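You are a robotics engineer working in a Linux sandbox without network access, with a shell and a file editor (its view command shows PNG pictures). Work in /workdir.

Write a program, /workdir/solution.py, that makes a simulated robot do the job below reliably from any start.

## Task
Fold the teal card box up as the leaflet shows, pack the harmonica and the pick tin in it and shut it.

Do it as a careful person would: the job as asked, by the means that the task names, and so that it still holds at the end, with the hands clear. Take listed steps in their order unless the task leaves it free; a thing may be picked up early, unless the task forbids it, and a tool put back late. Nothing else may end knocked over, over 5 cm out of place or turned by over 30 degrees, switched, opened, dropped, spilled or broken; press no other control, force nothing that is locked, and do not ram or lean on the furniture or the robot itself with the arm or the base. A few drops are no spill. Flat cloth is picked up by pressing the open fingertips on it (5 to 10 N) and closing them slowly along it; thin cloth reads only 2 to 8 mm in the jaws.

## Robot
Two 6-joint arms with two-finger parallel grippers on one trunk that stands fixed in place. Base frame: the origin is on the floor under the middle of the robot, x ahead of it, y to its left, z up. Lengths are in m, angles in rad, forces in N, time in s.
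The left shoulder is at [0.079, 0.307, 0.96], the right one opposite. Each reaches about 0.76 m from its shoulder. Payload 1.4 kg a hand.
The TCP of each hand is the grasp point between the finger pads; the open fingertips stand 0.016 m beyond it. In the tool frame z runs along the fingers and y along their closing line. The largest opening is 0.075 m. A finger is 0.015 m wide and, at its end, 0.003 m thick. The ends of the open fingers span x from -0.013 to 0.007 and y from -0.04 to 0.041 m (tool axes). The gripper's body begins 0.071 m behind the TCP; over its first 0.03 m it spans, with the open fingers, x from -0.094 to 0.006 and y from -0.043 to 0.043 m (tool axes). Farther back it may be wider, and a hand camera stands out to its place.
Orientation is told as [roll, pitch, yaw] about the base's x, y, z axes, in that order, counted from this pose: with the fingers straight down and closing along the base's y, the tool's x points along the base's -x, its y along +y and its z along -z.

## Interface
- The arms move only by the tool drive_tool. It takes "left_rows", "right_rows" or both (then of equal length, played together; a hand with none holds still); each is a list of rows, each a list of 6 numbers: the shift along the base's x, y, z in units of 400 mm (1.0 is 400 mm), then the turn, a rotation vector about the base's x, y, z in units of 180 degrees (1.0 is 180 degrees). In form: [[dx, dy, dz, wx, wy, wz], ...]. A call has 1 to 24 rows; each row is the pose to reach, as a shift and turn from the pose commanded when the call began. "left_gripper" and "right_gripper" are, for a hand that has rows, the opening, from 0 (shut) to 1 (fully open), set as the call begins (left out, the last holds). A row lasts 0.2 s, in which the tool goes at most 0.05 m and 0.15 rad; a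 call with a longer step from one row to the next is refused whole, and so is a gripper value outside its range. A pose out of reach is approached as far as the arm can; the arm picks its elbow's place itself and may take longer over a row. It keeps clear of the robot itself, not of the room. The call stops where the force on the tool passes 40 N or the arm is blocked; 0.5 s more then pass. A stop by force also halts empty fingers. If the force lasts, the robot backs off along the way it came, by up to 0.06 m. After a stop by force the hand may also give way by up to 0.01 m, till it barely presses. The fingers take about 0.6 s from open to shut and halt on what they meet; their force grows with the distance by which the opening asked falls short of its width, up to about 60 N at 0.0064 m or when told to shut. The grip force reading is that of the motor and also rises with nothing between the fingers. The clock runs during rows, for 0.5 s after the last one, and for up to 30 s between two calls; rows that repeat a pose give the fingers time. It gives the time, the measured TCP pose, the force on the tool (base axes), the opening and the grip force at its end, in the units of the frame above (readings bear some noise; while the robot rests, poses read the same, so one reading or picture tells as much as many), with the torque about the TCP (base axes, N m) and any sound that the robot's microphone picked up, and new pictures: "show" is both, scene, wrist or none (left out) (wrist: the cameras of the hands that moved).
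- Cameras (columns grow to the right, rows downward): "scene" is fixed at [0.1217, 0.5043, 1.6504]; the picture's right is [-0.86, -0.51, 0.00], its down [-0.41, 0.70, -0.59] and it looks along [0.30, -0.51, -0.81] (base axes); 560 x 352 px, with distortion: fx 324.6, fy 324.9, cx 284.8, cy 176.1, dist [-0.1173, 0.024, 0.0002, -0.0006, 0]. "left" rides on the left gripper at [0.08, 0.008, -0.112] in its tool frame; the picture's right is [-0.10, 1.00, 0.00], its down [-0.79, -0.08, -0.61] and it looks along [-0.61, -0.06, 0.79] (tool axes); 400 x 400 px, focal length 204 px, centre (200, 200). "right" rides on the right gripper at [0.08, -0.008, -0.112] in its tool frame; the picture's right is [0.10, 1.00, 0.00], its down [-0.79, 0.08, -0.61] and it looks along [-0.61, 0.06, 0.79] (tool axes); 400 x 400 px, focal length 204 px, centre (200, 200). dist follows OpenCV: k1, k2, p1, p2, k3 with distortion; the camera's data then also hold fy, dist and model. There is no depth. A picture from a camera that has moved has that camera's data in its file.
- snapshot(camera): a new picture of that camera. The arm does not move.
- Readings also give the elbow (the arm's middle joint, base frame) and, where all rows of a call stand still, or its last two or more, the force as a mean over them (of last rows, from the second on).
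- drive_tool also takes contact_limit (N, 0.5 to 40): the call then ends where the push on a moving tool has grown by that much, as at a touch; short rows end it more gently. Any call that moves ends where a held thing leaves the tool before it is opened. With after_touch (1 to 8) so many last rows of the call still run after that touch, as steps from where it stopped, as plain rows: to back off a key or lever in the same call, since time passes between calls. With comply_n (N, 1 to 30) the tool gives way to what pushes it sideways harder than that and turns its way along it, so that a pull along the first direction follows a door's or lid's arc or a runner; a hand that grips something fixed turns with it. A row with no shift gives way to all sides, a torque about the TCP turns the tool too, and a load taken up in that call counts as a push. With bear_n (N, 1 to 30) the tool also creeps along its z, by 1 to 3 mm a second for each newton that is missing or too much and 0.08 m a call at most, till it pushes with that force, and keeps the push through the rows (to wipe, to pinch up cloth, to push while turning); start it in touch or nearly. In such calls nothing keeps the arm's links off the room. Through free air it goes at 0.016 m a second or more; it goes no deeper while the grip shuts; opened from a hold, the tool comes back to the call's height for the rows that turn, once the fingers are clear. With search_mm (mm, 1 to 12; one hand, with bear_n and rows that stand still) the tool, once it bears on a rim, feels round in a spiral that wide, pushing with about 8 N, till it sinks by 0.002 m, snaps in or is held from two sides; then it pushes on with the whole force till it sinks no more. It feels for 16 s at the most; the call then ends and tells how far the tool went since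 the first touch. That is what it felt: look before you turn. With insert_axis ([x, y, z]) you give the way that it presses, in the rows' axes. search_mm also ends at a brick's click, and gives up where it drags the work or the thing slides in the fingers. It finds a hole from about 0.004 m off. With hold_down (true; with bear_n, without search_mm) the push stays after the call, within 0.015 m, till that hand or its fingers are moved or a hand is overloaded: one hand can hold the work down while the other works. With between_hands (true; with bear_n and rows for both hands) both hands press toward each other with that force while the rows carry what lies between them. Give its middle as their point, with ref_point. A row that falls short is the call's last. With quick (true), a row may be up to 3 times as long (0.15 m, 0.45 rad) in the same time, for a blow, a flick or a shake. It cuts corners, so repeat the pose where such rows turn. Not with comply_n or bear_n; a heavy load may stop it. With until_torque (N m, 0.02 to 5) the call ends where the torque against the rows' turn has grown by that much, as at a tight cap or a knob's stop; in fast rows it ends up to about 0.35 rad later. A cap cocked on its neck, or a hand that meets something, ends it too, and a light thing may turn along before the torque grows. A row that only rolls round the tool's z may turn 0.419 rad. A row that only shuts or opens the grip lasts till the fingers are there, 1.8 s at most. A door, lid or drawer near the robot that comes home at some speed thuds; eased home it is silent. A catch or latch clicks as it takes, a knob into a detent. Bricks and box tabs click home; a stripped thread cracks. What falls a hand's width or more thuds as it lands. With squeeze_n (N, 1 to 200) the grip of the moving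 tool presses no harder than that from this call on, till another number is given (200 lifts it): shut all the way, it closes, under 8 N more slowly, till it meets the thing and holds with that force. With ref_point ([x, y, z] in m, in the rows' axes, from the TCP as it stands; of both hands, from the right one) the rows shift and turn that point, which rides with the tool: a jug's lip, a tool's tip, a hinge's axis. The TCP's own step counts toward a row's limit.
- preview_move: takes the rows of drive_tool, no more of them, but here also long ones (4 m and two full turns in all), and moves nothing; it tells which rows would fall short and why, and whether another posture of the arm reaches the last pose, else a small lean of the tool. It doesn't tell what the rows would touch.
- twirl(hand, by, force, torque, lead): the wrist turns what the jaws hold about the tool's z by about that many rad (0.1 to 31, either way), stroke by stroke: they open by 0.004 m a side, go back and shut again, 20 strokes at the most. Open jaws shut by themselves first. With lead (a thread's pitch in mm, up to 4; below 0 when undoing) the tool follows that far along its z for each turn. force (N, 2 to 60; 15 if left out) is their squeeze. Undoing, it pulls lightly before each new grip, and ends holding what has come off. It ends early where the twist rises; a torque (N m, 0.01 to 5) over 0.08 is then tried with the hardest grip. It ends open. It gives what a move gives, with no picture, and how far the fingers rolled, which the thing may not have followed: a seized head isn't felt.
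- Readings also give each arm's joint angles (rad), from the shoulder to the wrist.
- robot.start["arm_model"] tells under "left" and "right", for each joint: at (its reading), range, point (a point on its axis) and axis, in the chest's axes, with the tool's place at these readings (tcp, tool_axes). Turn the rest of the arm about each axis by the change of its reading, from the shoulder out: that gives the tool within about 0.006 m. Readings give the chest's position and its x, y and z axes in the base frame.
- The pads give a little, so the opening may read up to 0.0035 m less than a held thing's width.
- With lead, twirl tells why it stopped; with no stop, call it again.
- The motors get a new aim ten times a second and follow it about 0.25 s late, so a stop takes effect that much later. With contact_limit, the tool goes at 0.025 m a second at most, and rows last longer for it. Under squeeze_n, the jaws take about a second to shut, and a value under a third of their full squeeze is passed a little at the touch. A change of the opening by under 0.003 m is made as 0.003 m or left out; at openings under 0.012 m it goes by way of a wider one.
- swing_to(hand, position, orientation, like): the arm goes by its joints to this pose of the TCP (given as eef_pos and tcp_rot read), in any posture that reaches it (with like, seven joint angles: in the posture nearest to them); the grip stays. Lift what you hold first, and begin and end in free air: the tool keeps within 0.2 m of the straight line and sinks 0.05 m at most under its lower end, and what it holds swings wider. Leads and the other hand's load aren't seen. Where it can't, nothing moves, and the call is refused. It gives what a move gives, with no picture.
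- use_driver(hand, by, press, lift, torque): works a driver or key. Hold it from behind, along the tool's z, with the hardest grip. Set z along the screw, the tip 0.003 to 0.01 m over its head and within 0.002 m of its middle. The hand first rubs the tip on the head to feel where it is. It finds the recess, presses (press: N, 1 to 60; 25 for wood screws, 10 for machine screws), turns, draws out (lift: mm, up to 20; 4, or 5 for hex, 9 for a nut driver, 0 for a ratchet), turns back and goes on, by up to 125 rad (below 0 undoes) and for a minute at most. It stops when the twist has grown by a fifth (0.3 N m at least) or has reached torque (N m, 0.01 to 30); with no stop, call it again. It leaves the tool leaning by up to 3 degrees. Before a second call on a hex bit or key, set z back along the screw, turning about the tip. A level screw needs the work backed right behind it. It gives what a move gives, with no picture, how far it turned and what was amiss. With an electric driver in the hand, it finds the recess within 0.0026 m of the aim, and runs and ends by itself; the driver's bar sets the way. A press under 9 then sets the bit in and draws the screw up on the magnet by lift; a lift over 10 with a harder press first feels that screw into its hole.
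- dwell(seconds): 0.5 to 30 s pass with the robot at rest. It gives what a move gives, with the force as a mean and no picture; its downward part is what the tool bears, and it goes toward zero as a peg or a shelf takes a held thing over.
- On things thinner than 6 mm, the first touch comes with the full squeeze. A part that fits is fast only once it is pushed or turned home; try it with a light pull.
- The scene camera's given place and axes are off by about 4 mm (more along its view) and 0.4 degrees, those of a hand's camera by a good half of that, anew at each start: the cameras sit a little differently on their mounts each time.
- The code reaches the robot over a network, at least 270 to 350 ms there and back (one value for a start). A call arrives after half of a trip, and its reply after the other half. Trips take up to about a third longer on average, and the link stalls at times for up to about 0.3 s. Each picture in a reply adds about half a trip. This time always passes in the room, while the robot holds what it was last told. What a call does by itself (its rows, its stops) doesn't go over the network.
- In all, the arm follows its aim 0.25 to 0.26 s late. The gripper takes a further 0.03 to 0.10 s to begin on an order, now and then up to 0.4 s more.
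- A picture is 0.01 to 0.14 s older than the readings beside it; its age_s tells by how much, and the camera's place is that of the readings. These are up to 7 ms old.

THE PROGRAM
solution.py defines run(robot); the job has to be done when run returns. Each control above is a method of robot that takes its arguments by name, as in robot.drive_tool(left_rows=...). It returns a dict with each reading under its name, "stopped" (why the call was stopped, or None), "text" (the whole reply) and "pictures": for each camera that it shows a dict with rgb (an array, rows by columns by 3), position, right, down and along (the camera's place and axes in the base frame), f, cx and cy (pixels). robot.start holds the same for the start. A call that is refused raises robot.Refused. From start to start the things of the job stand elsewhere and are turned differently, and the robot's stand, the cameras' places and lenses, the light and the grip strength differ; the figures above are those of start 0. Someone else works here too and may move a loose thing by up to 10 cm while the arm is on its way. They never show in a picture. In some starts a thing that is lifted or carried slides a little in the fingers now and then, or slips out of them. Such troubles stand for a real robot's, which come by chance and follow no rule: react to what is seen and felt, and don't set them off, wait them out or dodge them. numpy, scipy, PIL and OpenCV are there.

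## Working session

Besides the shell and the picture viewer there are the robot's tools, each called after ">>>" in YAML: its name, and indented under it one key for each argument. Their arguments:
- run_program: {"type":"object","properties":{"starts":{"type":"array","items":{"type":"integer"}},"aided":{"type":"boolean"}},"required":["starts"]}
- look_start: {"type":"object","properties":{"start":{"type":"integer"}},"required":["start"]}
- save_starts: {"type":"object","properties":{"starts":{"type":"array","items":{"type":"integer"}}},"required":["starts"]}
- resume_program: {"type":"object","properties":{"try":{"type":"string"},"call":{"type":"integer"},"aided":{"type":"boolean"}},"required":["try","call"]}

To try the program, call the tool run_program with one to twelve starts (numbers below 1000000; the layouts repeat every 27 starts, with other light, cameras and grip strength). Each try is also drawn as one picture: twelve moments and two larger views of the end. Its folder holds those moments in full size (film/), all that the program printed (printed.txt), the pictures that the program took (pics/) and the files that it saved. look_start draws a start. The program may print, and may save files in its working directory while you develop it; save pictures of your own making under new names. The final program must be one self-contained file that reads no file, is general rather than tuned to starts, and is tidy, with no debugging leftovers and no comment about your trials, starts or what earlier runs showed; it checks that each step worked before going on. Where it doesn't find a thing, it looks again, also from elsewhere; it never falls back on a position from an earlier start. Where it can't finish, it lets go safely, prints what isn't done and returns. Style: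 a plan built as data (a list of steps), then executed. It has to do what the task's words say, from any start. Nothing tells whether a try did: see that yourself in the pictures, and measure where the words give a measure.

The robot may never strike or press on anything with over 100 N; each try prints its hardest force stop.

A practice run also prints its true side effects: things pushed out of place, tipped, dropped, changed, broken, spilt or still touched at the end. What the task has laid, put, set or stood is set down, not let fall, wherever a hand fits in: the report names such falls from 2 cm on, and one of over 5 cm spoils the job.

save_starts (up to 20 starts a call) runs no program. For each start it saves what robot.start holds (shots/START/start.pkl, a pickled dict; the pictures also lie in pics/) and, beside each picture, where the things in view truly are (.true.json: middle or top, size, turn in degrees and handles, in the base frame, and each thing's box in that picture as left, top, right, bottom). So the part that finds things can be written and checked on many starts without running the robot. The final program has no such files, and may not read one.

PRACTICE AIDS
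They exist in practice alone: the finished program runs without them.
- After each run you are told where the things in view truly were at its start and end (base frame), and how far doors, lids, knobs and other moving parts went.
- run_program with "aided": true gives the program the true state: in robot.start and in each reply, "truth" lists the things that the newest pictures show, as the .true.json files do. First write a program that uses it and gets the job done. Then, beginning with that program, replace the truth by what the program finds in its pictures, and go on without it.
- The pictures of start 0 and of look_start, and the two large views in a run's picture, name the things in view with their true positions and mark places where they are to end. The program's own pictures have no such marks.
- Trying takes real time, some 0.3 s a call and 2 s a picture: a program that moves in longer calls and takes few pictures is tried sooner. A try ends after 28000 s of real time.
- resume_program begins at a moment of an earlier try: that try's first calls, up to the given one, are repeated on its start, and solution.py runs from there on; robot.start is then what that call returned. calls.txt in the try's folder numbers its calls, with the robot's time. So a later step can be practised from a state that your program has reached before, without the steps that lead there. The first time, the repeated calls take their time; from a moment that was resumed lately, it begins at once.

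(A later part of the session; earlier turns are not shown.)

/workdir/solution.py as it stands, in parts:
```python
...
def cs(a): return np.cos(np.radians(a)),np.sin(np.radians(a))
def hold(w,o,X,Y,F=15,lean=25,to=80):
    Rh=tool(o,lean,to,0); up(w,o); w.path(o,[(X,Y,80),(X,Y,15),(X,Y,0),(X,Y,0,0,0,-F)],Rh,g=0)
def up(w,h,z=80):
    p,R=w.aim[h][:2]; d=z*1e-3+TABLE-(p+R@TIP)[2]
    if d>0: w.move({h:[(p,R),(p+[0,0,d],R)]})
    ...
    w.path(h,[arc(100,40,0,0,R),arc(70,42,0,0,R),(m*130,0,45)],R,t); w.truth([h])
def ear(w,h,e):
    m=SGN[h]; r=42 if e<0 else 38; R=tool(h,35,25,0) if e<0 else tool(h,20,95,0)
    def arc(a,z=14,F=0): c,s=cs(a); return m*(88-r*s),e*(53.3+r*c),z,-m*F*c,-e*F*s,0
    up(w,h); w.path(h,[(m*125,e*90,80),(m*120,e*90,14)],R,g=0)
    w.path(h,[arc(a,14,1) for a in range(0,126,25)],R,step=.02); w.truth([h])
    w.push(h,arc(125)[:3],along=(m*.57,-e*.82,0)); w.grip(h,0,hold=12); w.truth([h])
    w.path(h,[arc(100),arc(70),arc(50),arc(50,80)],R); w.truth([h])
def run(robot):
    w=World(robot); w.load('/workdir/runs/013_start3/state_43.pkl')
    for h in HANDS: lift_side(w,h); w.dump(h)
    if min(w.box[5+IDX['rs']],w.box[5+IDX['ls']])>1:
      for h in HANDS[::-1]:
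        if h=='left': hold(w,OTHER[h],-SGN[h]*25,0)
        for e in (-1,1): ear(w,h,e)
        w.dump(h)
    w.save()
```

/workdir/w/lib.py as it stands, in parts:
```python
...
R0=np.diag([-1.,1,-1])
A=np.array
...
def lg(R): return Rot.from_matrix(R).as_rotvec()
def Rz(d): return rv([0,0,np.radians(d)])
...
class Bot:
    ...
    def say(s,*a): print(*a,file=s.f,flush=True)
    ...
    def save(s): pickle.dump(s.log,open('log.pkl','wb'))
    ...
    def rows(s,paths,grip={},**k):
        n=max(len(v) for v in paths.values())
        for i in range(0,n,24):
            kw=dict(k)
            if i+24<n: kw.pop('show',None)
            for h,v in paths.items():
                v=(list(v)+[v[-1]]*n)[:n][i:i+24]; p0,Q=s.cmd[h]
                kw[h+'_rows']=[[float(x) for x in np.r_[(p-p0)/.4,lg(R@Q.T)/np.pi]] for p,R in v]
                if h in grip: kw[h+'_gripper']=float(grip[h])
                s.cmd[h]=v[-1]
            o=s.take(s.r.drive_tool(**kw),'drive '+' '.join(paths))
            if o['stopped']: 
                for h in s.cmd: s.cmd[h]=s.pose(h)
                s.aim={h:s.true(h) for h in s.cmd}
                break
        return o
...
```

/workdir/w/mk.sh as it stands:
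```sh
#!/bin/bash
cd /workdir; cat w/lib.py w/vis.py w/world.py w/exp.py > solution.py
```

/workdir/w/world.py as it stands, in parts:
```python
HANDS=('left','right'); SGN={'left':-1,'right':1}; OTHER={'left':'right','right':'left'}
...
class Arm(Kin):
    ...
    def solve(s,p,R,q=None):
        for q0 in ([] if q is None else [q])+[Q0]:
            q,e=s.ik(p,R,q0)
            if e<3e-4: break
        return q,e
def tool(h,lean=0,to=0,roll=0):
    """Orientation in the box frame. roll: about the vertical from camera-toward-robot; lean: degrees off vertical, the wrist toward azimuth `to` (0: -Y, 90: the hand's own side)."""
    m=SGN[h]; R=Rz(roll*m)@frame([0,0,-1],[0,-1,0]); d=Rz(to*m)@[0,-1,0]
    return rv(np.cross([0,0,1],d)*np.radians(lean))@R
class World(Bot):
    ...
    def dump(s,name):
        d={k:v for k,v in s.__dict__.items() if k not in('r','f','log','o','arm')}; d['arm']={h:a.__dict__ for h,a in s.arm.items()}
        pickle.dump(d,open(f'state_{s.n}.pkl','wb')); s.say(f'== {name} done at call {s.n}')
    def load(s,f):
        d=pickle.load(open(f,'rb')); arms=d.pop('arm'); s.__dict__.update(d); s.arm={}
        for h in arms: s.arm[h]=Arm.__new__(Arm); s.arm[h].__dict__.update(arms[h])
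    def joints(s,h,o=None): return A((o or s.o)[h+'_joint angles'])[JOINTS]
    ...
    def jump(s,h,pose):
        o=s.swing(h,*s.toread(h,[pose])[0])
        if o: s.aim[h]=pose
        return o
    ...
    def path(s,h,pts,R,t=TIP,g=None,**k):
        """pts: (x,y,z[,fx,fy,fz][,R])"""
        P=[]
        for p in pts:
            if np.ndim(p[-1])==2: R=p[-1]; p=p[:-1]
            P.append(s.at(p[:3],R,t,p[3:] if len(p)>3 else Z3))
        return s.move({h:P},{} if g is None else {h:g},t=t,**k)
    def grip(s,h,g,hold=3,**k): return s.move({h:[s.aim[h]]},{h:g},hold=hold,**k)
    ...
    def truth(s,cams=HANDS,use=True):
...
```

```bash
cd /workdir; w/L
```

```text
/workdir/runs/021_start3
#44 r 63,-35,78 e -3,-4,-2 F -1,-1,-2 w0.0 
#45 r 18,-1,-2 e -38,36,54 F 1,-1,19 w0.0 
#46 l -92,-34,77 e 2,-5,-3 F -0,-3,-3 w0.0 
#47 l -129,-2,-2 e 6,5,13 F -2,-5,8 w37.9 
#48 l -110,-0,0 e -59,-4,-5 F -13,-1,5 w38.9 
     tip [-128.4   -0.4   -2.7] rot [-0.3 -9.5 -0.2]
#49 l -99,1,23 e -66,-6,-23 F -13,-5,1 w38.9 
     tip [-117.6    1.5   20. ] rot [-0.2 -9.9 -0.7]
   T ls=28 ([0.415, -0.018, 0.751], -90.0, 0)
#51 l -130,-0,36 e 2,-0,-2 F 1,4,-1 w38.0 
   T ls=9 ([0.415, -0.018, 0.751], -90.0, 0)
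#53 l -111,-3,7 e -13,-2,-2 F -4,-1,-0 w38.2 
     tip [-128.3   -2.8   -1.3] rot [ -0.5 -25.6   0.1]
#54 l -100,-2,39 e -10,-3,-16 F 0,6,-5 w38.2 
     tip [-114.9   -1.9   27.1] rot [ -0.4 -39.1  -0.2]
   T ls=46 ([0.415, -0.018, 0.751], -90.0, 0)
#56 l -54,-1,40 e -9,1,0 F -2,-2,2 w38.1 
   T ls=120 ([0.415, -0.018, 0.751], -90.0, 0)
#58 l -52,-1,38 e -8,2,1 F -3,-2,2 w38.1 
#59 l -51,-1,38 e -8,2,1 F -2,-1,1 w38.1 
   T ls=126 ([0.415, -0.018, 0.751], -90.0, 0)
#61 l -119,1,54 e -4,1,-3 F 0,3,-0 w38.0 
   T ls=72 ([0.415, -0.018, 0.751], -90.0, 0)
== left done at call 62
#63 l -119,-3,75 e -4,-3,-5 F -1,-2,-2 w38.0 
#64 l -18,-2,-3 e 44,36,58 F -2,-2,19 w0.0 
#65 r 10,-2,78 e -0,-2,-2 F 0,1,-2 w0.0 
#66 r 128,1,-1 e -6,8,13 F -1,-0,7 w37.9 
#67 r 108,0,0 e 55,-2,-3 F 15,-4,5 w39.0 
     tip [127.2   0.4  -2.6] rot [0.  9.4 0.4]
#68 r 99,1,20 e 63,-6,-22 F 11,-0,-0 w39.0 
     tip [118.1   1.   17.1] rot [0.4 9.8 0.4]
#69 r 89,2,37 e 58,-6,-11 F 7,5,5 w38.8 
     tip [107.6   1.6  32.9] rot [ 0.3 12.1  0.3]
   T rs=48 ls=72 ([0.416, -0.012, 0.751], -90.0, 0)
#71 r 132,-0,34 e 1,-0,-4 F -3,6,-2 w38.0 
   T rs=21 ls=72 ([0.416, -0.012, 0.751], -90.0, 0)
#73 r 103,-3,9 e 5,-2,-0 F 2,-1,1 w38.1 
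     tip [120.4  -2.9   0.2] rot [-0.5 26.4  0.5]
#74 r 97,-2,41 e 6,-3,-14 F 1,1,-3 w38.2 
     tip [111.5  -2.4  28.8] rot [-0.6 39.5  0.1]
   T rs=51 ls=72 ([0.416, -0.012, 0.751], -90.0, 0)
#76 r 54,-3,41 e 9,-1,1 F 2,-2,3 w38.1 
   T rs=121 ls=72 ([0.416, -0.012, 0.751], -90.0, 0)
#78 r 51,-3,39 e 7,0,1 F 2,-3,2 w38.1 
#79 r 51,-3,39 e 7,0,1 F 3,-1,2 w38.1 
   T rs=127 ls=72 ([0.416, -0.012, 0.751], -90.0, 0)
#81 r 115,1,56 e -0,1,-1 F 0,1,-1 w38.0 
   T rs=73 ls=72 ([0.416, -0.012, 0.751], -90.0, 0)
== right done at call 82
#83 r 116,-1,77 e 1,-1,-3 F -2,3,-3 w38.0 
#84 r 120,-89,16 e -0,1,2 F 0,0,3 w0.0 
#85 r 107,-92,15 e 51,-67,-1 F 0,-1,-2 w0.0  right hand out of reach, approached as far as the arm can: row 1 (row 1: the arm would meet the robot's body; short by 0.005 m and 0.0 rad)
   T ls=72 rs=73 ([0.416, -0.012, 0.751], -90.0, 0)
#87 r 114,-76,20 e 48,-70,-2 F -2,2,-3 w0.0 
#88 r 115,-70,23 e 47,-67,-1 F -1,4,-4 w0.0 
#89 r 115,-70,23 e 47,-67,-1 F -1,0,-1 w0.0 
   T ls=72 rs=73 ([0.416, -0.013, 0.751], -90.0, 0)
#91 r 106,-87,19 e 50,-7,-62 F 0,1,-1 w0.0  right hand out of reach, approached as far as the arm can: row 2 (row 2: the arm would meet the robot's body; short by 0.026 m and 0.07 rad)
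   T ls=72 rs=73 ([0.416, -0.013, 0.751], -90.0, 0)
#93 r 174,82,-5 e 54,-8,-19 F 4,-9,17 w0.0 
#94 r 164,81,-4 e 101,52,-17 F 13,4,20 w0.0 
   T ls=72 rs=73 ([0.416, -0.013, 0.751], -90.0, 0)
#96 r 164,80,-4 e 101,52,-17 F 14,3,20 w0.0 
   T ls=72 rs=73 ([0.416, -0.013, 0.751], -90.0, 0)
#98 r 116,65,10 e 57,-13,-70 F -1,6,-2 w0.0 
   T rs=73 ls=72 ([0.416, -0.013, 0.751], -90.0, 0)
== right done at call 99
#100 r 84,4,4 e 24,35,52 F 1,3,1 w0.0  stopped in row 9 (right hand): the force on the tool passed its limit at 41 N (the readings are from after the stop); the commanded pose is now the measured one
#101 l -16,-7,67 e -5,-8,-13 F -2,-2,-2 w0.0 
#102 l -126,-93,48 e -6,-3,34 F -2,-4,0 w0.0  left hand out of reach, approached as far as the arm can: row 7 (row 7: the arm would meet the robot's body; short by 0.019 m and 0.0 rad)
#103 l -120,-96,46 e -65,-71,30 F -1,-1,1 w0.0  left hand out of reach, approached as far as the arm can: row 1 (row 1: the arm would meet the robot's body; short by 0.013 m and 0.017 rad)
   T rs=73 ls=72 ([0.415, 0.001, 0.751], -89.0, 0)
#105 l -121,-77,50 e -68,-72,28 F 3,3,-1 w0.0 
#106 l -121,-77,50 e -67,-72,28 F 0,-1,0 w0.0 
   T rs=73 ls=72 ([0.415, 0.001, 0.751], -89.0, 0)
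#108 l -120,-87,49 e -63,-6,-31 F -0,2,-1 w0.0  left hand out of reach, approached as far as the arm can: row 1 (row 1: the arm would meet the robot's body; short by 0.007 m and 0.017 rad)
   T rs=73 ls=72 ([0.415, 0.001, 0.751], -89.0, 0)
#110 l -183,85,-5 e -63,-5,-19 F -1,-4,7 w0.0 
#111 l -123,61,-3 e -62,34,-15 F -1,1,2 w0.0 
   T rs=73 ls=72 ([0.415, 0.001, 0.751], -89.0, 0)
#113 l -122,57,-3 e -61,31,-15 F -1,5,5 w0.0 
   T rs=73 ls=72 ([0.415, 0.001, 0.751], -89.0, 0)
#115 l -122,67,46 e -63,-9,-34 F 0,-1,-2 w0.0 
   T rs=73 ls=72 ([0.415, 0.001, 0.751], -89.0, 0)
== left done at call 116
```

```bash
cd /workdir; cp w/exp.py w/steps.py; python3 - <<'EOF'
s=open('w/steps.py').read()
s=s[:s.index('def run')]; open('w/steps.py','w').write(s)
open('w/mk.sh','w').write("#!/bin/bash\ncd /workdir; cat w/lib.py w/vis.py w/world.py w/steps.py w/exp.py > solution.py\n")
EOF
cat > w/exp.py <<'EOF'
def run(robot):
    w=World(robot); w.load('/workdir/runs/013_start3/state_43.pkl'); rng=np.random.default_rng(0); D=[]
    w.jump('left',(A([.3,.4,.95]),R0)); h='right'; w.jump(h,(A([.38,-.14,.85]),R0)); a=w.arm[h]
    while len(D)<320:
        R=Rz(-90)@tool(h,rng.uniform(0,65),rng.uniform(-30,110),rng.uniform(-80,130)); p=A([rng.uniform(.24,.42),rng.uniform(-.2,.03),rng.uniform(.775,.85)])
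        q,e=a.solve(p,R,w.joints(h))
        if e>1e-4: continue
        p0,Q=w.cmd[h]; o=robot.preview_move(right_rows=[[float(x) for x in np.r_[(p-p0)/.4,lg(R@Q.T)/np.pi]]])
        D.append((p,R,q,o['text']))
        if len(D)<4: w.say({k:v for k,v in o.items()})
    pickle.dump(D,open('prev.pkl','wb'))
EOF
w/mk.sh
```

```text
(no output)
```

>>> resume_program:
  try: "013_start3"
  call: 43
  aided: true

```text
start 3: the program ran to its end; ended at 166 s after 322 calls; force stops 0; side effects: none; picture: runs/022_start3/film.png
truly, at the start (base frame, m): teal card box middle [0.485, -0.059, 0.751], turned -90.0 degrees; harmonica middle [0.492, 0.273, 0.76], turned 141.0 degrees; teal card box inside top [0.487, -0.059, 0.753], turned -90.0 degrees; pick tin middle [0.522, -0.254, 0.759], turned -83.0 degrees; teal card box right front ear middle [0.402, -0.168, 0.751], turned to -0.0 degrees (shut 90.0, open 0.0); red plug middle [0.612, -0.483, 0.757], turned 90.0 degrees; red plug middle [0.612, -0.441, 0.757], turned 90.0 degrees; green plug middle [0.612, -0.524, 0.757], turned 90.0 degrees; green plug middle [0.612, -0.566, 0.757], turned 90.0 degrees
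truly, at the end (base frame, m): teal card box middle [0.415, -0.013, 0.751], turned -89.0 degrees; harmonica middle [0.492, 0.273, 0.76], turned 141.0 degrees; teal card box inside top [0.416, -0.013, 0.753], turned -89.0 degrees; pick tin middle [0.522, -0.254, 0.759], turned -83.0 degrees; teal card box right side middle [0.416, -0.123, 0.752], turned to 0.3 degrees (shut 90.0, open 0.0); teal card box right front ear middle [0.333, -0.123, 0.752], turned to 0.0 degrees (shut 90.0, open 0.0); teal card box right back ear middle [0.495, -0.122, 0.752], turned to 0.4 degrees (shut 90.0, open 0.0); teal card box front wall middle [0.334, -0.013, 0.752], turned to 0.0 degrees (shut 90.0, open 0.0); teal card box wall top middle [0.308, -0.014, 0.752], turned to 0.0 degrees (shut 90.0, open 0.0); teal card box inner wall middle [0.281, -0.014, 0.752], turned to 0.0 degrees (shut 90.0, open 0.0); teal card box back wall middle [0.495, -0.012, 0.751], turned to 0.0 degrees (shut 90.0, open 0.0); teal card box right lid wing middle [0.574, -0.11, 0.752], turned to 0.0 degrees (shut 90.0, open 0.0); teal card box lid middle [0.57, -0.011, 0.752], turned to 0.0 degrees (shut 90.0, open 0.0); teal card box left side middle [0.414, 0.098, 0.752], turned to 0.2 degrees (shut 90.0, open 0.0); teal card box left front ear middle [0.331, 0.097, 0.752], turned to 0.1 degrees (shut 90.0, open 0.0); teal card box left back ear middle [0.493, 0.098, 0.752], turned to 0.4 degrees (shut 90.0, open 0.0)
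truly, parts that move: teal card box right front ear turns from 90 (shut) to 0 (open) degrees: -0 at the start, -0 to -0 on the way, 0 at the end; teal card box left side turns from 90 (shut) to 0 (open) degrees: 0.2 at the start, 0.2 to 0.2 on the way, 0.2 at the end; teal card box left front ear turns from 90 (shut) to 0 (open) degrees: 0.1 at the start, 0.1 to 0.1 on the way, 0.1 at the end; teal card box right side turns from 90 (shut) to 0 (open) degrees: 0.3 at the start, 0.3 to 0.3 on the way, 0.3 at the end; teal card box front wall turns from 90 (shut) to 0 (open) degrees: 0 at the start, 0 to 0 on the way, 0 at the end; teal card box wall top turns from 90 (shut) to 0 (open) degrees: 0 at the start, 0 to 0 on the way, 0 at the end; teal card box inner wall turns from 90 (shut) to 0 (open) degrees: 0 at the start, 0 to 0 on the way, 0 at the end; teal card box left back ear turns from 90 (shut) to 0 (open) degrees: 0.4 at the start, 0.4 to 0.4 on the way, 0.4 at the end
```

```bash
cd /workdir; tail -3 runs/022_start3/log.txt | cut -c1-700; python3 - <<'EOF'
import pickle,re,collections
D=pickle.load(open('/workdir/runs/022_start3/prev.pkl','rb'))
for k,v in collections.Counter(re.sub(r'-?[\d.]+','N',d[3]) for d in D).most_common(12): print(v,k[:400])
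EOF
```

```text
{'stopped': None, 'text': 'every row is in reach', 'every row is in reach': '', 'truth': [{'name': 'teal card box', 'centre': [0.415, -0.013, 0.751], 'size': [0.173, 0.113, 0.003], 'yaw': -89.0, 'tilt': 0, 'foot_top_z': [0.75, 0.753]}, {'name': 'harmonica', 'centre': [0.492, 0.273, 0.76], 'size': [0.1, 0.027, 0.02], 'yaw': 141.0, 'tilt': 0, 'foot_top_z': [0.75, 0.77]}, {'name': 'teal card box inside', 'top': [0.416, -0.013, 0.753], 'size': [0.146, 0.076], 'yaw': -89.0}, {'name': 'pick tin', 'centre': [0.522, -0.254, 0.759], 'size': [0.05, 0.05, 0.019], 'yaw': -83.0, 'tilt': 0, 'foot_top_z': [0.75, 0.769]}, {'name': 'teal card box right side', 'centre': [0.416, -0.123, 0.752], 'moves': 'turns
{'stopped': None, 'text': 'every row is in reach', 'every row is in reach': '', 'truth': [{'name': 'teal card box', 'centre': [0.415, -0.013, 0.751], 'size': [0.173, 0.113, 0.003], 'yaw': -89.0, 'tilt': 0, 'foot_top_z': [0.75, 0.753]}, {'name': 'harmonica', 'centre': [0.492, 0.273, 0.76], 'size': [0.1, 0.027, 0.02], 'yaw': 141.0, 'tilt': 0, 'foot_top_z': [0.75, 0.77]}, {'name': 'teal card box inside', 'top': [0.416, -0.013, 0.753], 'size': [0.146, 0.076], 'yaw': -89.0}, {'name': 'pick tin', 'centre': [0.522, -0.254, 0.759], 'size': [0.05, 0.05, 0.019], 'yaw': -83.0, 'tilt': 0, 'foot_top_z': [0.75, 0.769]}, {'name': 'teal card box right side', 'centre': [0.416, -0.123, 0.752], 'moves': 'turns
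{'stopped': None, 'text': 'every row is in reach', 'every row is in reach': '', 'truth': [{'name': 'teal card box', 'centre': [0.415, -0.013, 0.751], 'size': [0.173, 0.113, 0.003], 'yaw': -89.0, 'tilt': 0, 'foot_top_z': [0.75, 0.753]}, {'name': 'harmonica', 'centre': [0.492, 0.273, 0.76], 'size': [0.1, 0.027, 0.02], 'yaw': 141.0, 'tilt': 0, 'foot_top_z': [0.75, 0.77]}, {'name': 'teal card box inside', 'top': [0.416, -0.013, 0.753], 'size': [0.146, 0.076], 'yaw': -89.0}, {'name': 'pick tin', 'centre': [0.522, -0.254, 0.759], 'size': [0.05, 0.05, 0.019], 'yaw': -83.0, 'tilt': 0, 'foot_top_z': [0.75, 0.769]}, {'name': 'teal card box right side', 'centre': [0.416, -0.123, 0.752], 'moves': 'turns
280 every row is in reach
36 right hand would fall short: row N (row N: the arm would meet the robot's body; short by N m and N rad; no clear posture reaches the last pose from here; it does with the tool turned by [N, N, N] rad about the base axes)
4 right hand would fall short: row N (row N: the arm would meet the robot's body; short by N m and N rad; no clear posture reaches the last pose from here)
```

```bash
cd /workdir; cat > w/k.py <<'EOF'
exec(open('/workdir/w/lib.py').read())
D=pickle.load(open('/workdir/runs/022_start3/prev.pkl','rb'))
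bad=A(['short' in d[3] for d in D]); Q=A([d[2] for d in D])
P=A([d[0] for d in D]); R=A([d[1] for d in D])
def feats():
    for n,t in (('cam',[.08,-.008,-.112]),('wrist',[-.044,0,-.19]),('tcp',[0,0,0]),('body',[-.09,0,-.09])):
        X=P+R@A(t)
        yield n+'_base',np.hypot(X[:,0]-.06,X[:,1]+.3)
        yield n+'_trunk',np.hypot(X[:,0],X[:,1])
        yield n+'_x',X[:,0]
    for j in range(6): yield f'q{j}',Q[:,j]
for n,f in feats():
    best=min((min(((f<t)!=bad).sum(),((f>t)!=bad).sum()),t) for t in f); print(n,best,'bad range',f[bad].min().round(3),f[bad].max().round(3))
X=P+R@A([.08,-.008,-.112])
for i in np.flatnonzero(bad)[:40]: print(X[i].round(3),Q[i].round(2))
EOF
python3 w/k.py
```

```text
cam_base (np.int64(30), np.float64(0.17252127527719655)) bad range 0.098 0.356
cam_trunk (np.int64(28), np.float64(0.18568259603755838)) bad range 0.107 0.336
cam_x (np.int64(18), np.float64(0.18381999809267796)) bad range 0.107 0.28
wrist_base (np.int64(35), np.float64(0.17077319498385948)) bad range 0.149 0.379
wrist_trunk (np.int64(23), np.float64(0.18916234569031345)) bad range 0.095 0.374
wrist_x (np.int64(22), np.float64(0.20148132683736886)) bad range 0.088 0.265
tcp_base (np.int64(38), np.float64(0.24386035217244922)) bad range 0.222 0.4
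tcp_trunk (np.int64(37), np.float64(0.24753297741371716)) bad range 0.241 0.34
tcp_x (np.int64(34), np.float64(0.24748052769129972)) bad range 0.24 0.311
body_base (np.int64(40), np.float64(0.2070674064709892)) bad range 0.234 0.417
body_trunk (np.int64(34), np.float64(0.19870964126959806)) bad range 0.156 0.386
body_x (np.int64(34), np.float64(0.1982795582027979)) bad range 0.155 0.337
q0 (np.int64(24), np.float64(1.0670877836330217)) bad range 0.084 1.387
q1 (np.int64(39), np.float64(-0.20463734733493566)) bad range -0.229 0.691
q2 (np.int64(37), np.float64(2.8637671257971826)) bad range 1.829 3.042
q3 (np.int64(40), np.float64(-1.2868447823141536)) bad range -1.014 0.783
q4 (np.int64(29), np.float64(2.1749801431219544)) bad range 0.942 2.66
q5 (np.int64(39), np.float64(1.9541968361458675)) bad range -1.246 1.976
[ 0.234 -0.129  0.841] [ 1.27  0.48  2.65 -0.77  1.97 -0.91]
[ 0.168 -0.007  0.832] [ 1.07  0.23  2.76 -0.52  2.39  1.71]
[ 0.158 -0.164  0.896] [ 1.39  0.6   2.38  0.21  2.64 -0.35]
[ 0.165 -0.176  0.846] [ 0.81  0.22  2.53 -0.01  1.69  0.2 ]
[ 0.123 -0.086  0.852] [1.07 0.25 2.34 0.39 2.2  0.98]
[ 0.161 -0.124  0.812] [ 1.1   0.25  2.66 -0.55  1.97  0.17]
[ 0.113 -0.204  0.837] [ 1.23 -0.12  2.86 -0.1   2.56  0.48]
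[ 0.178 -0.257  0.837] [ 0.44 -0.19  2.92 -0.29  1.14 -0.25]
[ 0.176 -0.266  0.785] [ 0.08  0.32  2.97 -0.89  0.94 -0.01]
[ 0.232 -0.153  0.927] [ 1.26  0.36  2.48  0.12  2.2  -0.98]
[ 0.156 -0.052  0.809] [ 1.11  0.39  2.42 -0.36  2.04  0.51]
[ 0.178 -0.05   0.827] [1.17 0.57 2.03 0.26 2.51 0.53]
[ 0.135 -0.238  0.846] [ 1.    0.07  2.8  -0.12  2.13  0.05]
[ 0.163 -0.017  0.786] [ 1.17  0.46  2.48 -0.69  2.27  0.64]
[ 0.163 -0.057  0.842] [1.08 0.37 2.18 0.41 2.42 1.  ]
[ 0.28  -0.186  0.912] [ 1.    0.13  2.52  0.3   1.65 -1.25]
[ 0.179 -0.155  0.87 ] [ 1.38  0.39  2.57 -0.31  2.32 -0.56]
[0.162 0.018 0.868] [1.1  0.49 1.9  0.5  2.15 1.  ]
[ 0.111 -0.061  0.861] [1.13 0.27 2.25 0.63 2.25 1.28]
[ 0.157 -0.179  0.823] [ 0.43  0.11  3.04 -0.99  1.34  0.56]
[ 0.146 -0.246  0.867] [ 0.85 -0.23  2.84 -0.04  1.84 -0.05]
[ 0.199 -0.174  0.865] [ 1.28  0.52  2.58 -0.4   2.41 -0.68]
[0.179 0.023 0.8  ] [ 1.17  0.44  2.61 -0.38  2.59  1.98]
[ 0.124 -0.04   0.862] [1.02 0.16 2.45 0.25 2.04 1.36]
[ 0.167 -0.093  0.843] [ 0.68  0.36  2.54 -0.34  1.34  0.81]
[ 0.182 -0.189  0.824] [ 0.68  0.17  2.68 -0.3   1.85  0.27]
[ 0.108 -0.045  0.774] [ 1.25  0.42  2.8  -0.86  2.38  1.12]
[0.174 0.037 0.833] [1.15 0.59 1.83 0.64 2.46 1.34]
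[ 0.164 -0.155  0.861] [ 0.8  -0.06  2.65 -0.02  2.09  0.58]
[ 0.17  -0.109  0.938] [ 1.33  0.69  1.99  0.78  2.66 -0.15]
[ 0.204 -0.143  0.953] [ 1.28  0.61  2.31  0.57  2.56 -0.73]
[ 0.177 -0.191  0.849] [ 0.54 -0.01  2.74 -0.28  1.55  0.33]
[ 0.137 -0.045  0.848] [1.15 0.43 2.16 0.17 1.94 0.55]
[ 0.139 -0.185  0.82 ] [ 1.07  0.02  2.87 -0.42  2.4   0.37]
[ 0.116 -0.137  0.844] [1.32 0.69 2.11 0.72 2.61 0.63]
[0.107 0.006 0.867] [1.26 0.33 2.1  0.46 2.27 1.19]
[ 0.135 -0.148  0.785] [ 1.15  0.25  2.83 -0.58  2.52  0.61]
[ 0.179 -0.184  0.786] [ 0.83  0.31  2.92 -1.01  1.8   0.09]
[ 0.14  -0.088  0.863] [1.18 0.28 2.28 0.21 2.23 0.48]
[0.108 0.027 0.826] [1.31 0.39 2.2  0.21 2.41 1.32]
```

```bash
cd /workdir; python3 - <<'EOF'
s=open('w/lib.py').read()
s=s.replace("""            if o['stopped']: 
""","""            if o['stopped'] or 'out of reach' in o['text']:
                s.save(); raise RuntimeError('stopped')
""")
open('w/lib.py','w').write(s)
s=open('w/steps.py').read()
s=s.replace("R=tool(h,35,25,0) if e<0","R=tool(h,30,35,45) if e<0")
s+='''
def tilt_box(w,o,Y=15):
    m=SGN[o]; a=np.degrees(w.box[5+IDX[o[0]+'s']]); O=lambda a:tool(o,90-a,90,0)
    def on(a,r,dz=0): c,s=cs(a); return m*(86.5+r*c),Y,r*s+dz,O(a)
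    up(w,o); w.path(o,[on(a,90),on(a,16)],None,g=.4); w.grip(o,0,5)
    w.path(o,[on(a,16,10),on(a-25,16,16)],None,step=.015); w.truth()
    def back():
        w.path(o,[on(a,16,8)],None,step=.015); w.grip(o,.4,3); w.path(o,[on(a,90)],None)
    return back
def front_up(w,h):
    o=OTHER[h]; m=SGN[h]; R=tool(h,45,90,15); up(w,h); w.path(h,[(m*120,-125,80)],R,g=0)
    back=tilt_box(w,o)
    w.path(h,[(m*120,-125,8),(m*65,-125,8)],R); back(); w.truth()
    hold(w,o,0,-20,17); w.truth()
    def arc(a,r,F): c,s=cs(a); return m*62,-56.5-r*c,r*s,0,F*s,F*c
    w.path(h,[arc(a,68,3) for a in (20,40,60,78)],R,step=.02,hold=10); w.truth()
    w.path(h,[arc(60,68,0),arc(35,75,0)],R); w.truth()
'''
open('w/steps.py','w').write(s)
EOF
cat > w/exp.py <<'EOF'
def run(robot):
    w=World(robot); w.load('/workdir/runs/021_start3/state_82.pkl')
    for h in HANDS[::-1]:
        if h=='left': hold(w,OTHER[h],-SGN[h]*25,0)
        for e in (-1,1): ear(w,h,e)
        w.dump(h)
    front_up(w,'right'); w.dump('front')
    w.save()
EOF
w/mk.sh
```

```text
(no output)
```

>>> resume_program:
  try: "021_start3"
  call: 82
  aided: true

```text
start 3: the program ran to its end; ended at 203 s after 56 calls; force stops 0; side effects: gift box is still touched; picture: runs/023_start3/film.png
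truly, at the start (base frame, m): teal card box middle [0.485, -0.059, 0.751], turned -90.0 degrees; harmonica middle [0.492, 0.273, 0.76], turned 141.0 degrees; teal card box inside top [0.487, -0.059, 0.753], turned -90.0 degrees; pick tin middle [0.522, -0.254, 0.759], turned -83.0 degrees; teal card box right front ear middle [0.402, -0.168, 0.751], turned to -0.0 degrees (shut 90.0, open 0.0); red plug middle [0.612, -0.483, 0.757], turned 90.0 degrees; red plug middle [0.612, -0.441, 0.757], turned 90.0 degrees; green plug middle [0.612, -0.524, 0.757], turned 90.0 degrees; green plug middle [0.612, -0.566, 0.757], turned 90.0 degrees
truly, at the end (base frame, m): teal card box middle [0.415, -0.007, 0.751], turned -93.0 degrees; harmonica middle [0.492, 0.273, 0.76], turned 141.0 degrees; teal card box inside top [0.417, -0.007, 0.753], turned -93.0 degrees; pick tin middle [0.522, -0.254, 0.759], turned -83.0 degrees; teal card box right front ear middle [0.33, -0.091, 0.776], turned to 11.6 degrees (shut 90.0, open 0.0); teal card box front wall middle [0.335, -0.003, 0.752], turned to 0.5 degrees (shut 90.0, open 0.0); teal card box wall top middle [0.308, -0.002, 0.752], turned to 0.3 degrees (shut 90.0, open 0.0); teal card box left side middle [0.42, 0.088, 0.774], turned to 68.8 degrees (shut 90.0, open 0.0); teal card box inner wall middle [0.282, -0.001, 0.752], turned to 0.6 degrees (shut 90.0, open 0.0); teal card box left back ear middle [0.475, 0.061, 0.783], turned to 83.3 degrees (shut 90.0, open 0.0); teal card box back wall middle [0.495, -0.011, 0.751], turned to 0.0 degrees (shut 90.0, open 0.0); teal card box right side middle [0.411, -0.1, 0.774], turned to 73.4 degrees (shut 90.0, open 0.0); teal card box left front ear middle [0.337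, 0.09, 0.774], turned to 3.2 degrees (shut 90.0, open 0.0); teal card box right back ear middle [0.472, -0.078, 0.781], turned to 75.3 degrees (shut 90.0, open 0.0); teal card box lid middle [0.57, -0.014, 0.752], turned to 0.3 degrees (shut 90.0, open 0.0); teal card box left lid wing middle [0.577, 0.085, 0.752], turned to 0.6 degrees (shut 90.0, open 0.0)
truly, parts that move: teal card box right front ear turns from 90 (shut) to 0 (open) degrees: -0 at the start, -0 to 16.6 on the way, 11.6 at the end; teal card box left side turns from 90 (shut) to 0 (open) degrees: 0.2 at the start, 0.2 to 125.6 on the way, 68.8 at the end; teal card box left front ear turns from 90 (shut) to 0 (open) degrees: 0.1 at the start, 0.1 to 14.7 on the way, 3.2 at the end; teal card box right side turns from 90 (shut) to 0 (open) degrees: 0.3 at the start, 0.2 to 127.3 on the way, 73.4 at the end; teal card box front wall turns from 90 (shut) to 0 (open) degrees: 0 at the start, -5.8 to 0.9 on the way, 0.5 at the end; teal card box wall top turns from 90 (shut) to 0 (open) degrees: 0 at the start, -0.2 to 2.1 on the way, 0.3 at the end; teal card box inner wall turns from 90 (shut) to 0 (open) degrees: 0 at the start, 0 to 2.4 on the way, 0.6 at the end; teal card box left back ear turns from 90 (shut) to 0 (open) degrees: 0.4 at the start, -0.5 to 146 on the way, 83.3 at the end
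```

```bash
cd /workdir; w/L
```

```text
/workdir/runs/023_start3
#83 r 115,-2,77 e -0,-2,-3 F -0,0,-2 w38.0 
#84 r 118,-89,16 e -2,1,2 F 2,-1,0 w0.0 
#85 r 87,-73,3 e 29,-46,-11 F 6,-8,8 w0.0 
   T rfe=17 ls=72 fw=-6 rs=112 bw=2 wt=2 iw=2 ([0.416, -0.012, 0.753], -90.0, 2)
#87 r 85,-36,11 e 20,-25,-8 F 6,-7,3 w0.0 
#88 r 84,-31,13 e 19,-20,-7 F 3,-4,2 w0.0 
   T rs=111 rfe=9 ls=72 fw=-2 ([0.417, -0.011, 0.752], -90.0, 1)
#90 r 58,-79,79 e 2,1,-2 F 1,1,-4 w0.0 
   T rfe=5 ls=72 rs=73 ([0.415, -0.01, 0.751], -91.0, 0)
#92 r 121,90,16 e 1,-1,2 F 0,-6,1 w0.0 
#93 r 61,37,13 e 1,12,0 F -1,5,-1 w0.0 
   T rbe=145 rs=66 ls=72 rfe=5 ([0.415, -0.01, 0.751], -91.0, 0)
#95 r 62,27,12 e 1,4,0 F 2,-8,1 w0.0 
#96 r 61,27,12 e -0,4,1 F 1,-1,0 w0.0 
   T rbe=148 rs=63 ls=72 rfe=5 ([0.415, -0.01, 0.751], -91.0, 0)
#98 r 60,77,75 e 1,-1,-5 F -1,5,-0 w0.0 
   T rbe=86 ls=72 rs=62 rfe=5 ([0.415, -0.01, 0.751], -91.0, 0)
== right done at call 99
#100 r 27,1,-1 e -35,33,48 F -2,1,15 w0.0 
#101 l -8,-3,76 e -1,-3,-4 F -1,0,-2 w0.0 
#102 l -119,-90,15 e 1,0,1 F -2,-3,3 w0.0 
#103 l -86,-68,3 e -29,-41,-12 F -8,-13,8 w0.0 
   T lfe=15 rs=65 rbe=78 ls=113 fw=-5 bw=2 wt=2 rfe=5 iw=2 ([0.42, -0.015, 0.753], -93.0, 2)
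#105 l -87,-39,14 e -17,-22,-7 F -6,-8,3 w0.0 
#106 l -87,-39,13 e -17,-21,-7 F -3,-5,2 w0.0 
   T lfe=9 ls=110 rs=65 rbe=78 fw=-2 rfe=5 ([0.42, -0.015, 0.752], -93.0, 1)
#108 l -59,-80,80 e -2,1,0 F -1,1,-1 w0.0 
   T rs=66 lfe=3 rbe=76 rfe=5 ls=72 ([0.418, -0.016, 0.751], -91.0, 0)
#110 l -122,92,19 e -2,2,5 F 1,1,1 w0.0 
#111 l -57,30,12 e 3,5,-0 F 3,10,-1 w0.0 
   T lbe=145 ls=66 rs=66 rbe=76 rfe=5 lfe=3 ([0.418, -0.016, 0.751], -91.0, 0)
#113 l -58,28,11 e 2,3,-1 F -0,1,-0 w0.0 
   T lbe=145 ls=66 rs=66 rbe=76 rfe=5 lfe=3 ([0.418, -0.016, 0.751], -91.0, 0)
#115 l -59,74,76 e -0,-3,-4 F 3,8,-1 w0.0 
   T lbe=83 rs=66 rbe=76 rfe=5 ls=63 lfe=3 ([0.418, -0.016, 0.751], -91.0, 0)
== left done at call 116
#117 r 20,-5,78 e 1,-2,-2 F -1,4,-3 w0.0 
#118 r 119,-125,79 e -1,-0,-0 F -2,-3,1 w0.0 
#119 l -97,18,17 e -3,3,3 F 1,2,3 w30.0 
#120 l -95,17,17 e -2,2,3 F -0,-0,0 w2.1 
#121 l -100,16,26 e -1,1,0 F 1,-0,0 w2.1 
   T ls=41 lbe=83 rfe=5 lfe=3 rs=66 rbe=75 ([0.416, -0.02, 0.769], -91.0, 2)
#124 r 71,-125,4 e 6,0,-3 F 4,-1,3 w0.0 
#125 l -103,16,18 e -9,1,-4 F -2,1,1 w2.1 
#126 l -99,15,20 e -5,-0,-2 F -2,-1,-0 w30.1 
#127 l -127,15,76 e 0,-0,-4 F 1,1,-2 w30.1 
   T rfe=5 ls=69 lbe=83 lfe=3 rs=73 rbe=75 ([0.415, -0.007, 0.751], -93.0, 0)
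#130 l -4,-22,-2 e 41,35,56 F 1,1,18 w0.0 
   T rfe=5 ls=69 lbe=83 rs=73 lfe=3 rbe=75 ([0.415, -0.007, 0.751], -93.0, 0)
#133 r 58,-51,74 e -1,-2,1 F 0,-1,0 w0.0 
   T rfe=12 rs=73 ls=69 lbe=83 lfe=3 rbe=75 ([0.415, -0.007, 0.751], -93.0, 0)
#136 r 63,-120,42 e 1,-2,-1 F 0,4,-2 w0.0 
   T rfe=12 ls=69 lbe=83 rs=73 lfe=3 rbe=75 ([0.415, -0.007, 0.751], -93.0, 0)
== front done at call 138
```

```bash
cd /workdir; python3 - <<'EOF'
s=open('w/steps.py').read()
a=s.index('def ear'); 
s=s[:a]+'''def ear(w,h,e):
    m=SGN[h]; r=45 if e<0 else 40; R=tool(h,28,45,-50) if e<0 else tool(h,22,95,0); end=118 if e<0 else 110
    def arc(a,z=12,F=0): c,s=cs(a); return m*(88-r*s),e*(53.3+r*c),z,-m*F*c,-e*F*s,0
    up(w,h); w.path(h,[(m*125,e*92,80),(m*120,e*94,12)],R,g=0)
    w.path(h,[arc(a,12,1) for a in np.linspace(0,end,6)],R,step=.02,hold=12); w.truth([h])
    w.path(h,[arc(90),arc(65),arc(45),arc(45,80)],R); w.truth([h])
def tilt_box(w,o,Y=15):
    m=SGN[o]; a=np.degrees(w.box[5+IDX[o[0]+'s']]); O=lambda a:tool(o,90-a,90,0)
    def on(a,r,dz=0): c,s=cs(a); return m*(86.5+r*c),Y,r*s+dz,O(a)
    up(w,o); w.path(o,[on(a,90),on(a,16)],None,g=.4); w.grip(o,0,5)
    w.path(o,[on(a-10,16,15),on(a-32,16,35)],None,step=.015); w.truth(use=False)
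    def back():
        w.path(o,[on(a-20,16,15),on(a-5,16,4)],None,step=.015); w.grip(o,.4,3); w.path(o,[on(a,90)],None)
    return back
def front_up(w,h):
    o=OTHER[h]; m=SGN[h]; R=tool(h,52,90,15); t=A([-.002,-m*.011,.016]); up(w,h); w.path(h,[(m*125,-125,80)],R,t,g=.3)
    back=tilt_box(w,o)
    w.path(h,[(m*120,-125,8),(m*62,-125,8)],R,t); back(); w.truth()
    hold(w,o,0,-20,17); w.truth()
    def arc(a,r,F): c,s=cs(a); return m*62,-56.5-r*c,r*s,0,F*s,F*c
    w.path(h,[arc(a,68,3) for a in (20,40,60,78)],R,t,step=.02,hold=10); w.truth()
    w.path(h,[arc(60,68,0),arc(35,75,0)],R,t); w.truth()
'''
open('w/steps.py','w').write(s)
EOF
w/mk.sh
```

```text
(no output)
```

>>> resume_program:
  try: "021_start3"
  call: 82
  aided: true

```text
start 3: the program crashed; ended at 162 s after 22 calls; force stops 0; side effects: gift box is still touched; picture: runs/024_start3/film.png
truly, at the start (base frame, m): teal card box middle [0.485, -0.059, 0.751], turned -90.0 degrees; harmonica middle [0.492, 0.273, 0.76], turned 141.0 degrees; teal card box inside top [0.487, -0.059, 0.753], turned -90.0 degrees; pick tin middle [0.522, -0.254, 0.759], turned -83.0 degrees; teal card box right front ear middle [0.402, -0.168, 0.751], turned to -0.0 degrees (shut 90.0, open 0.0); red plug middle [0.612, -0.483, 0.757], turned 90.0 degrees; red plug middle [0.612, -0.441, 0.757], turned 90.0 degrees; green plug middle [0.612, -0.524, 0.757], turned 90.0 degrees; green plug middle [0.612, -0.566, 0.757], turned 90.0 degrees
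truly, at the end (base frame, m): teal card box middle [0.424, -0.014, 0.751], turned -93.0 degrees; harmonica middle [0.492, 0.273, 0.76], turned 141.0 degrees; teal card box inside top [0.425, -0.014, 0.753], turned -93.0 degrees; pick tin middle [0.522, -0.254, 0.759], turned -83.0 degrees; teal card box left back ear middle [0.488, 0.053, 0.782], turned to 73.5 degrees (shut 90.0, open 0.0); teal card box right side middle [0.419, -0.109, 0.774], turned to 68.5 degrees (shut 90.0, open 0.0); teal card box right front ear middle [0.354, -0.081, 0.783], turned to 63.0 degrees (shut 90.0, open 0.0); teal card box right back ear middle [0.479, -0.088, 0.783], turned to 76.3 degrees (shut 90.0, open 0.0); teal card box front wall middle [0.343, -0.01, 0.752], turned to 0.1 degrees (shut 90.0, open 0.0); teal card box back wall middle [0.504, -0.018, 0.751], turned to 0.1 degrees (shut 90.0, open 0.0); teal card box left side middle [0.428, 0.08, 0.774], turned to 71.4 degrees (shut 90.0, open 0.0); teal card box wall top middle [0.317, -0.008, 0.752], turned to -0.0 degrees (shut 90.0, open 0.0); teal card box left lid wing middle [0.586, 0.077, 0.752], turned to 0.0 degrees (shut 90.0, open 0.0); teal card box left front ear middle [0.362, 0.058, 0.782], turned to 66.3 degrees (shut 90.0, open 0.0); teal card box lid middle [0.579, -0.022, 0.752], turned to -0.1 degrees (shut 90.0, open 0.0); teal card box inner wall middle [0.29, -0.007, 0.752], turned to 0.0 degrees (shut 90.0, open 0.0)
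truly, parts that move: teal card box right front ear turns from 90 (shut) to 0 (open) degrees: -0 at the start, -0 to 113.1 on the way, 63 at the end; teal card box right side turns from 90 (shut) to 0 (open) degrees: 73.1 at the start, 68.1 to 89.5 on the way, 68.5 at the end; teal card box left side turns from 90 (shut) to 0 (open) degrees: 71.7 at the start, 71.4 to 87.5 on the way, 71.4 at the end; teal card box front wall turns from 90 (shut) to 0 (open) degrees: 0.1 at the start, 0.1 to 0.1 on the way, 0.1 at the end; teal card box back wall turns from 90 (shut) to 0 (open) degrees: 0.2 at the start, 0.1 to 0.2 on the way, 0.1 at the end; teal card box right back ear turns from 90 (shut) to 0 (open) degrees: 0.4 at the start, 0.3 to 137.6 on the way, 76.3 at the end; teal card box wall top turns from 90 (shut) to 0 (open) degrees: -0 at the start, -0 to -0 on the way, -0 at the end; teal card box left front ear turns from 90 (shut) to 0 (open) degrees: 0.1 at the start, 0.1 to 117.6 on the way, 66.3 at the end
Traceback (most recent call last):
  File "solution.py", line 461, in run
    for e in (-1,1): ear(w,h,e)
                     ~~~^^^^^^^
  File "solution.py", line 440, in ear
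    w.path(h,[arc(90),arc(65),arc(45),arc(45,80)],R); w.truth([h])
    ~~~~~~^^^^^^^^^^^^^^^^^^^^^^^^^^^^^^^^^^^^^^^^^^
  File "solution.py", line 357, in path
    return s.move({h:P},{} if g is None else {h:g},t=t,**k)
           ~~~~~~^^^^^^^^^^^^^^^^^^^^^^^^^^^^^^^^^^^^^^^^^^
  File "solution.py", line 350, in move
    return s.rows({h:s.toread(h,v+[v[-1]]*hold) for h,v in out.items()},grip,**k)
           ~~~~~~^^^^^^^^^^^^^^^^^^^^^^^^^^^^^^^^^^^^^^^^^^^^^^^^^^^^^^^^^^^^^^^^
  File "solution.py", line 83, in rows
    s.save(); raise RuntimeError('stopped')
              ^^^^^^^^^^^^^^^^^^^^^^^^^^^^^
RuntimeError: stopped
```

```bash
cd /workdir; w/L
```

```text
/workdir/runs/024_start3
#83 r 116,-1,77 e 1,-1,-3 F -1,-5,-1 w38.0 
#84 r 120,-92,15 e -0,2,3 F 0,-1,2 w0.0 
#85 r 42,-62,14 e -7,-35,1 F 1,-10,8 w0.0 
   T rfe=113 ls=72 rs=90 ([0.417, -0.013, 0.751], -89.0, 0)
#87 r 56,-88,79 e -1,-2,-0 F 2,-1,-2 w0.0 
   T rfe=63 ls=72 rs=73 ([0.417, -0.013, 0.751], -89.0, 0)
#89 r 120,98,14 e 0,3,2 F -3,11,0 w0.0 
#90 r 53,44,10 e 0,11,-1 F 1,4,-1 w0.0 
   T rbe=138 rs=72 ls=72 rfe=63 ([0.417, -0.013, 0.751], -89.0, 0)
#92 r 59,79,75 e -0,-2,-5 F 3,-9,0 w0.0 
   T rbe=77 ls=72 rs=68 rfe=63 ([0.417, -0.013, 0.751], -89.0, 0)
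== right done at call 93
#94 r 27,-2,-2 e -32,30,48 F -0,-1,17 w0.0 
#95 l -11,-3,77 e -1,-1,-3 F -1,-1,-1 w0.0 
#96 l -120,-92,16 e -0,1,4 F -1,1,5 w0.0 
#97 l -44,-53,15 e 5,-26,1 F -1,-7,6 w0.0 
   T lfe=118 rs=68 rfe=63 rbe=76 ls=88 ([0.424, -0.014, 0.751], -93.0, 0)
#99 l -57,-87,76 e -0,-2,-4 F -0,0,-3 w0.0 
   T rs=68 lfe=66 rfe=63 rbe=76 ls=72 ([0.424, -0.014, 0.751], -93.0, 0)
  !! reach left [-131.   91.   95.] 1.6 [0.26 1.35 0.23 1.5  1.2  0.2 ]
#101 l -120,93,13 e -0,-1,1 F 1,11,-1 w0.0 
#102 l -53,42,11 e -1,10,1 F 1,4,0 w0.0 
   T lbe=131 ls=74 rs=68 rfe=63 rbe=76 ([0.424, -0.014, 0.751], -93.0, 0)
  !! reach left [-66.  80.  72.] 0.5 [0.38 1.39 0.23 1.41 1.21 0.33]
  !! reach left [-66.  80.  95.] 3.3 [0.38 1.35 0.23 1.44 1.21 0.34]
#104 l -58,82,58 e 2,1,-22 F 1,0,-1 w0.0  left hand out of reach, approached as far as the arm can: row 6 (row 6: the arm can't take that pose from this posture; short by 0.024 m and 0.0 rad)
           ~~~~~~^^^^^^^^^^^^^^^^^^^^^^^^^^^^^^^^^^^^^^^^^^
  File "solution.py", line 350, in move
    return s.rows({h:s.toread(h,v+[v[-1]]*hold) for h,v in out.items()},grip,**k)
           ~~~~~~^^^^^^^^^^^^^^^^^^^^^^^^^^^^^^^^^^^^^^^^^^^^^^^^^^^^^^^^^^^^^^^^
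  File "solution.py", line 83, in rows
    s.save(); raise RuntimeError('stopped')
              ^^^^^^^^^^^^^^^^^^^^^^^^^^^^^
RuntimeError: stopped
```

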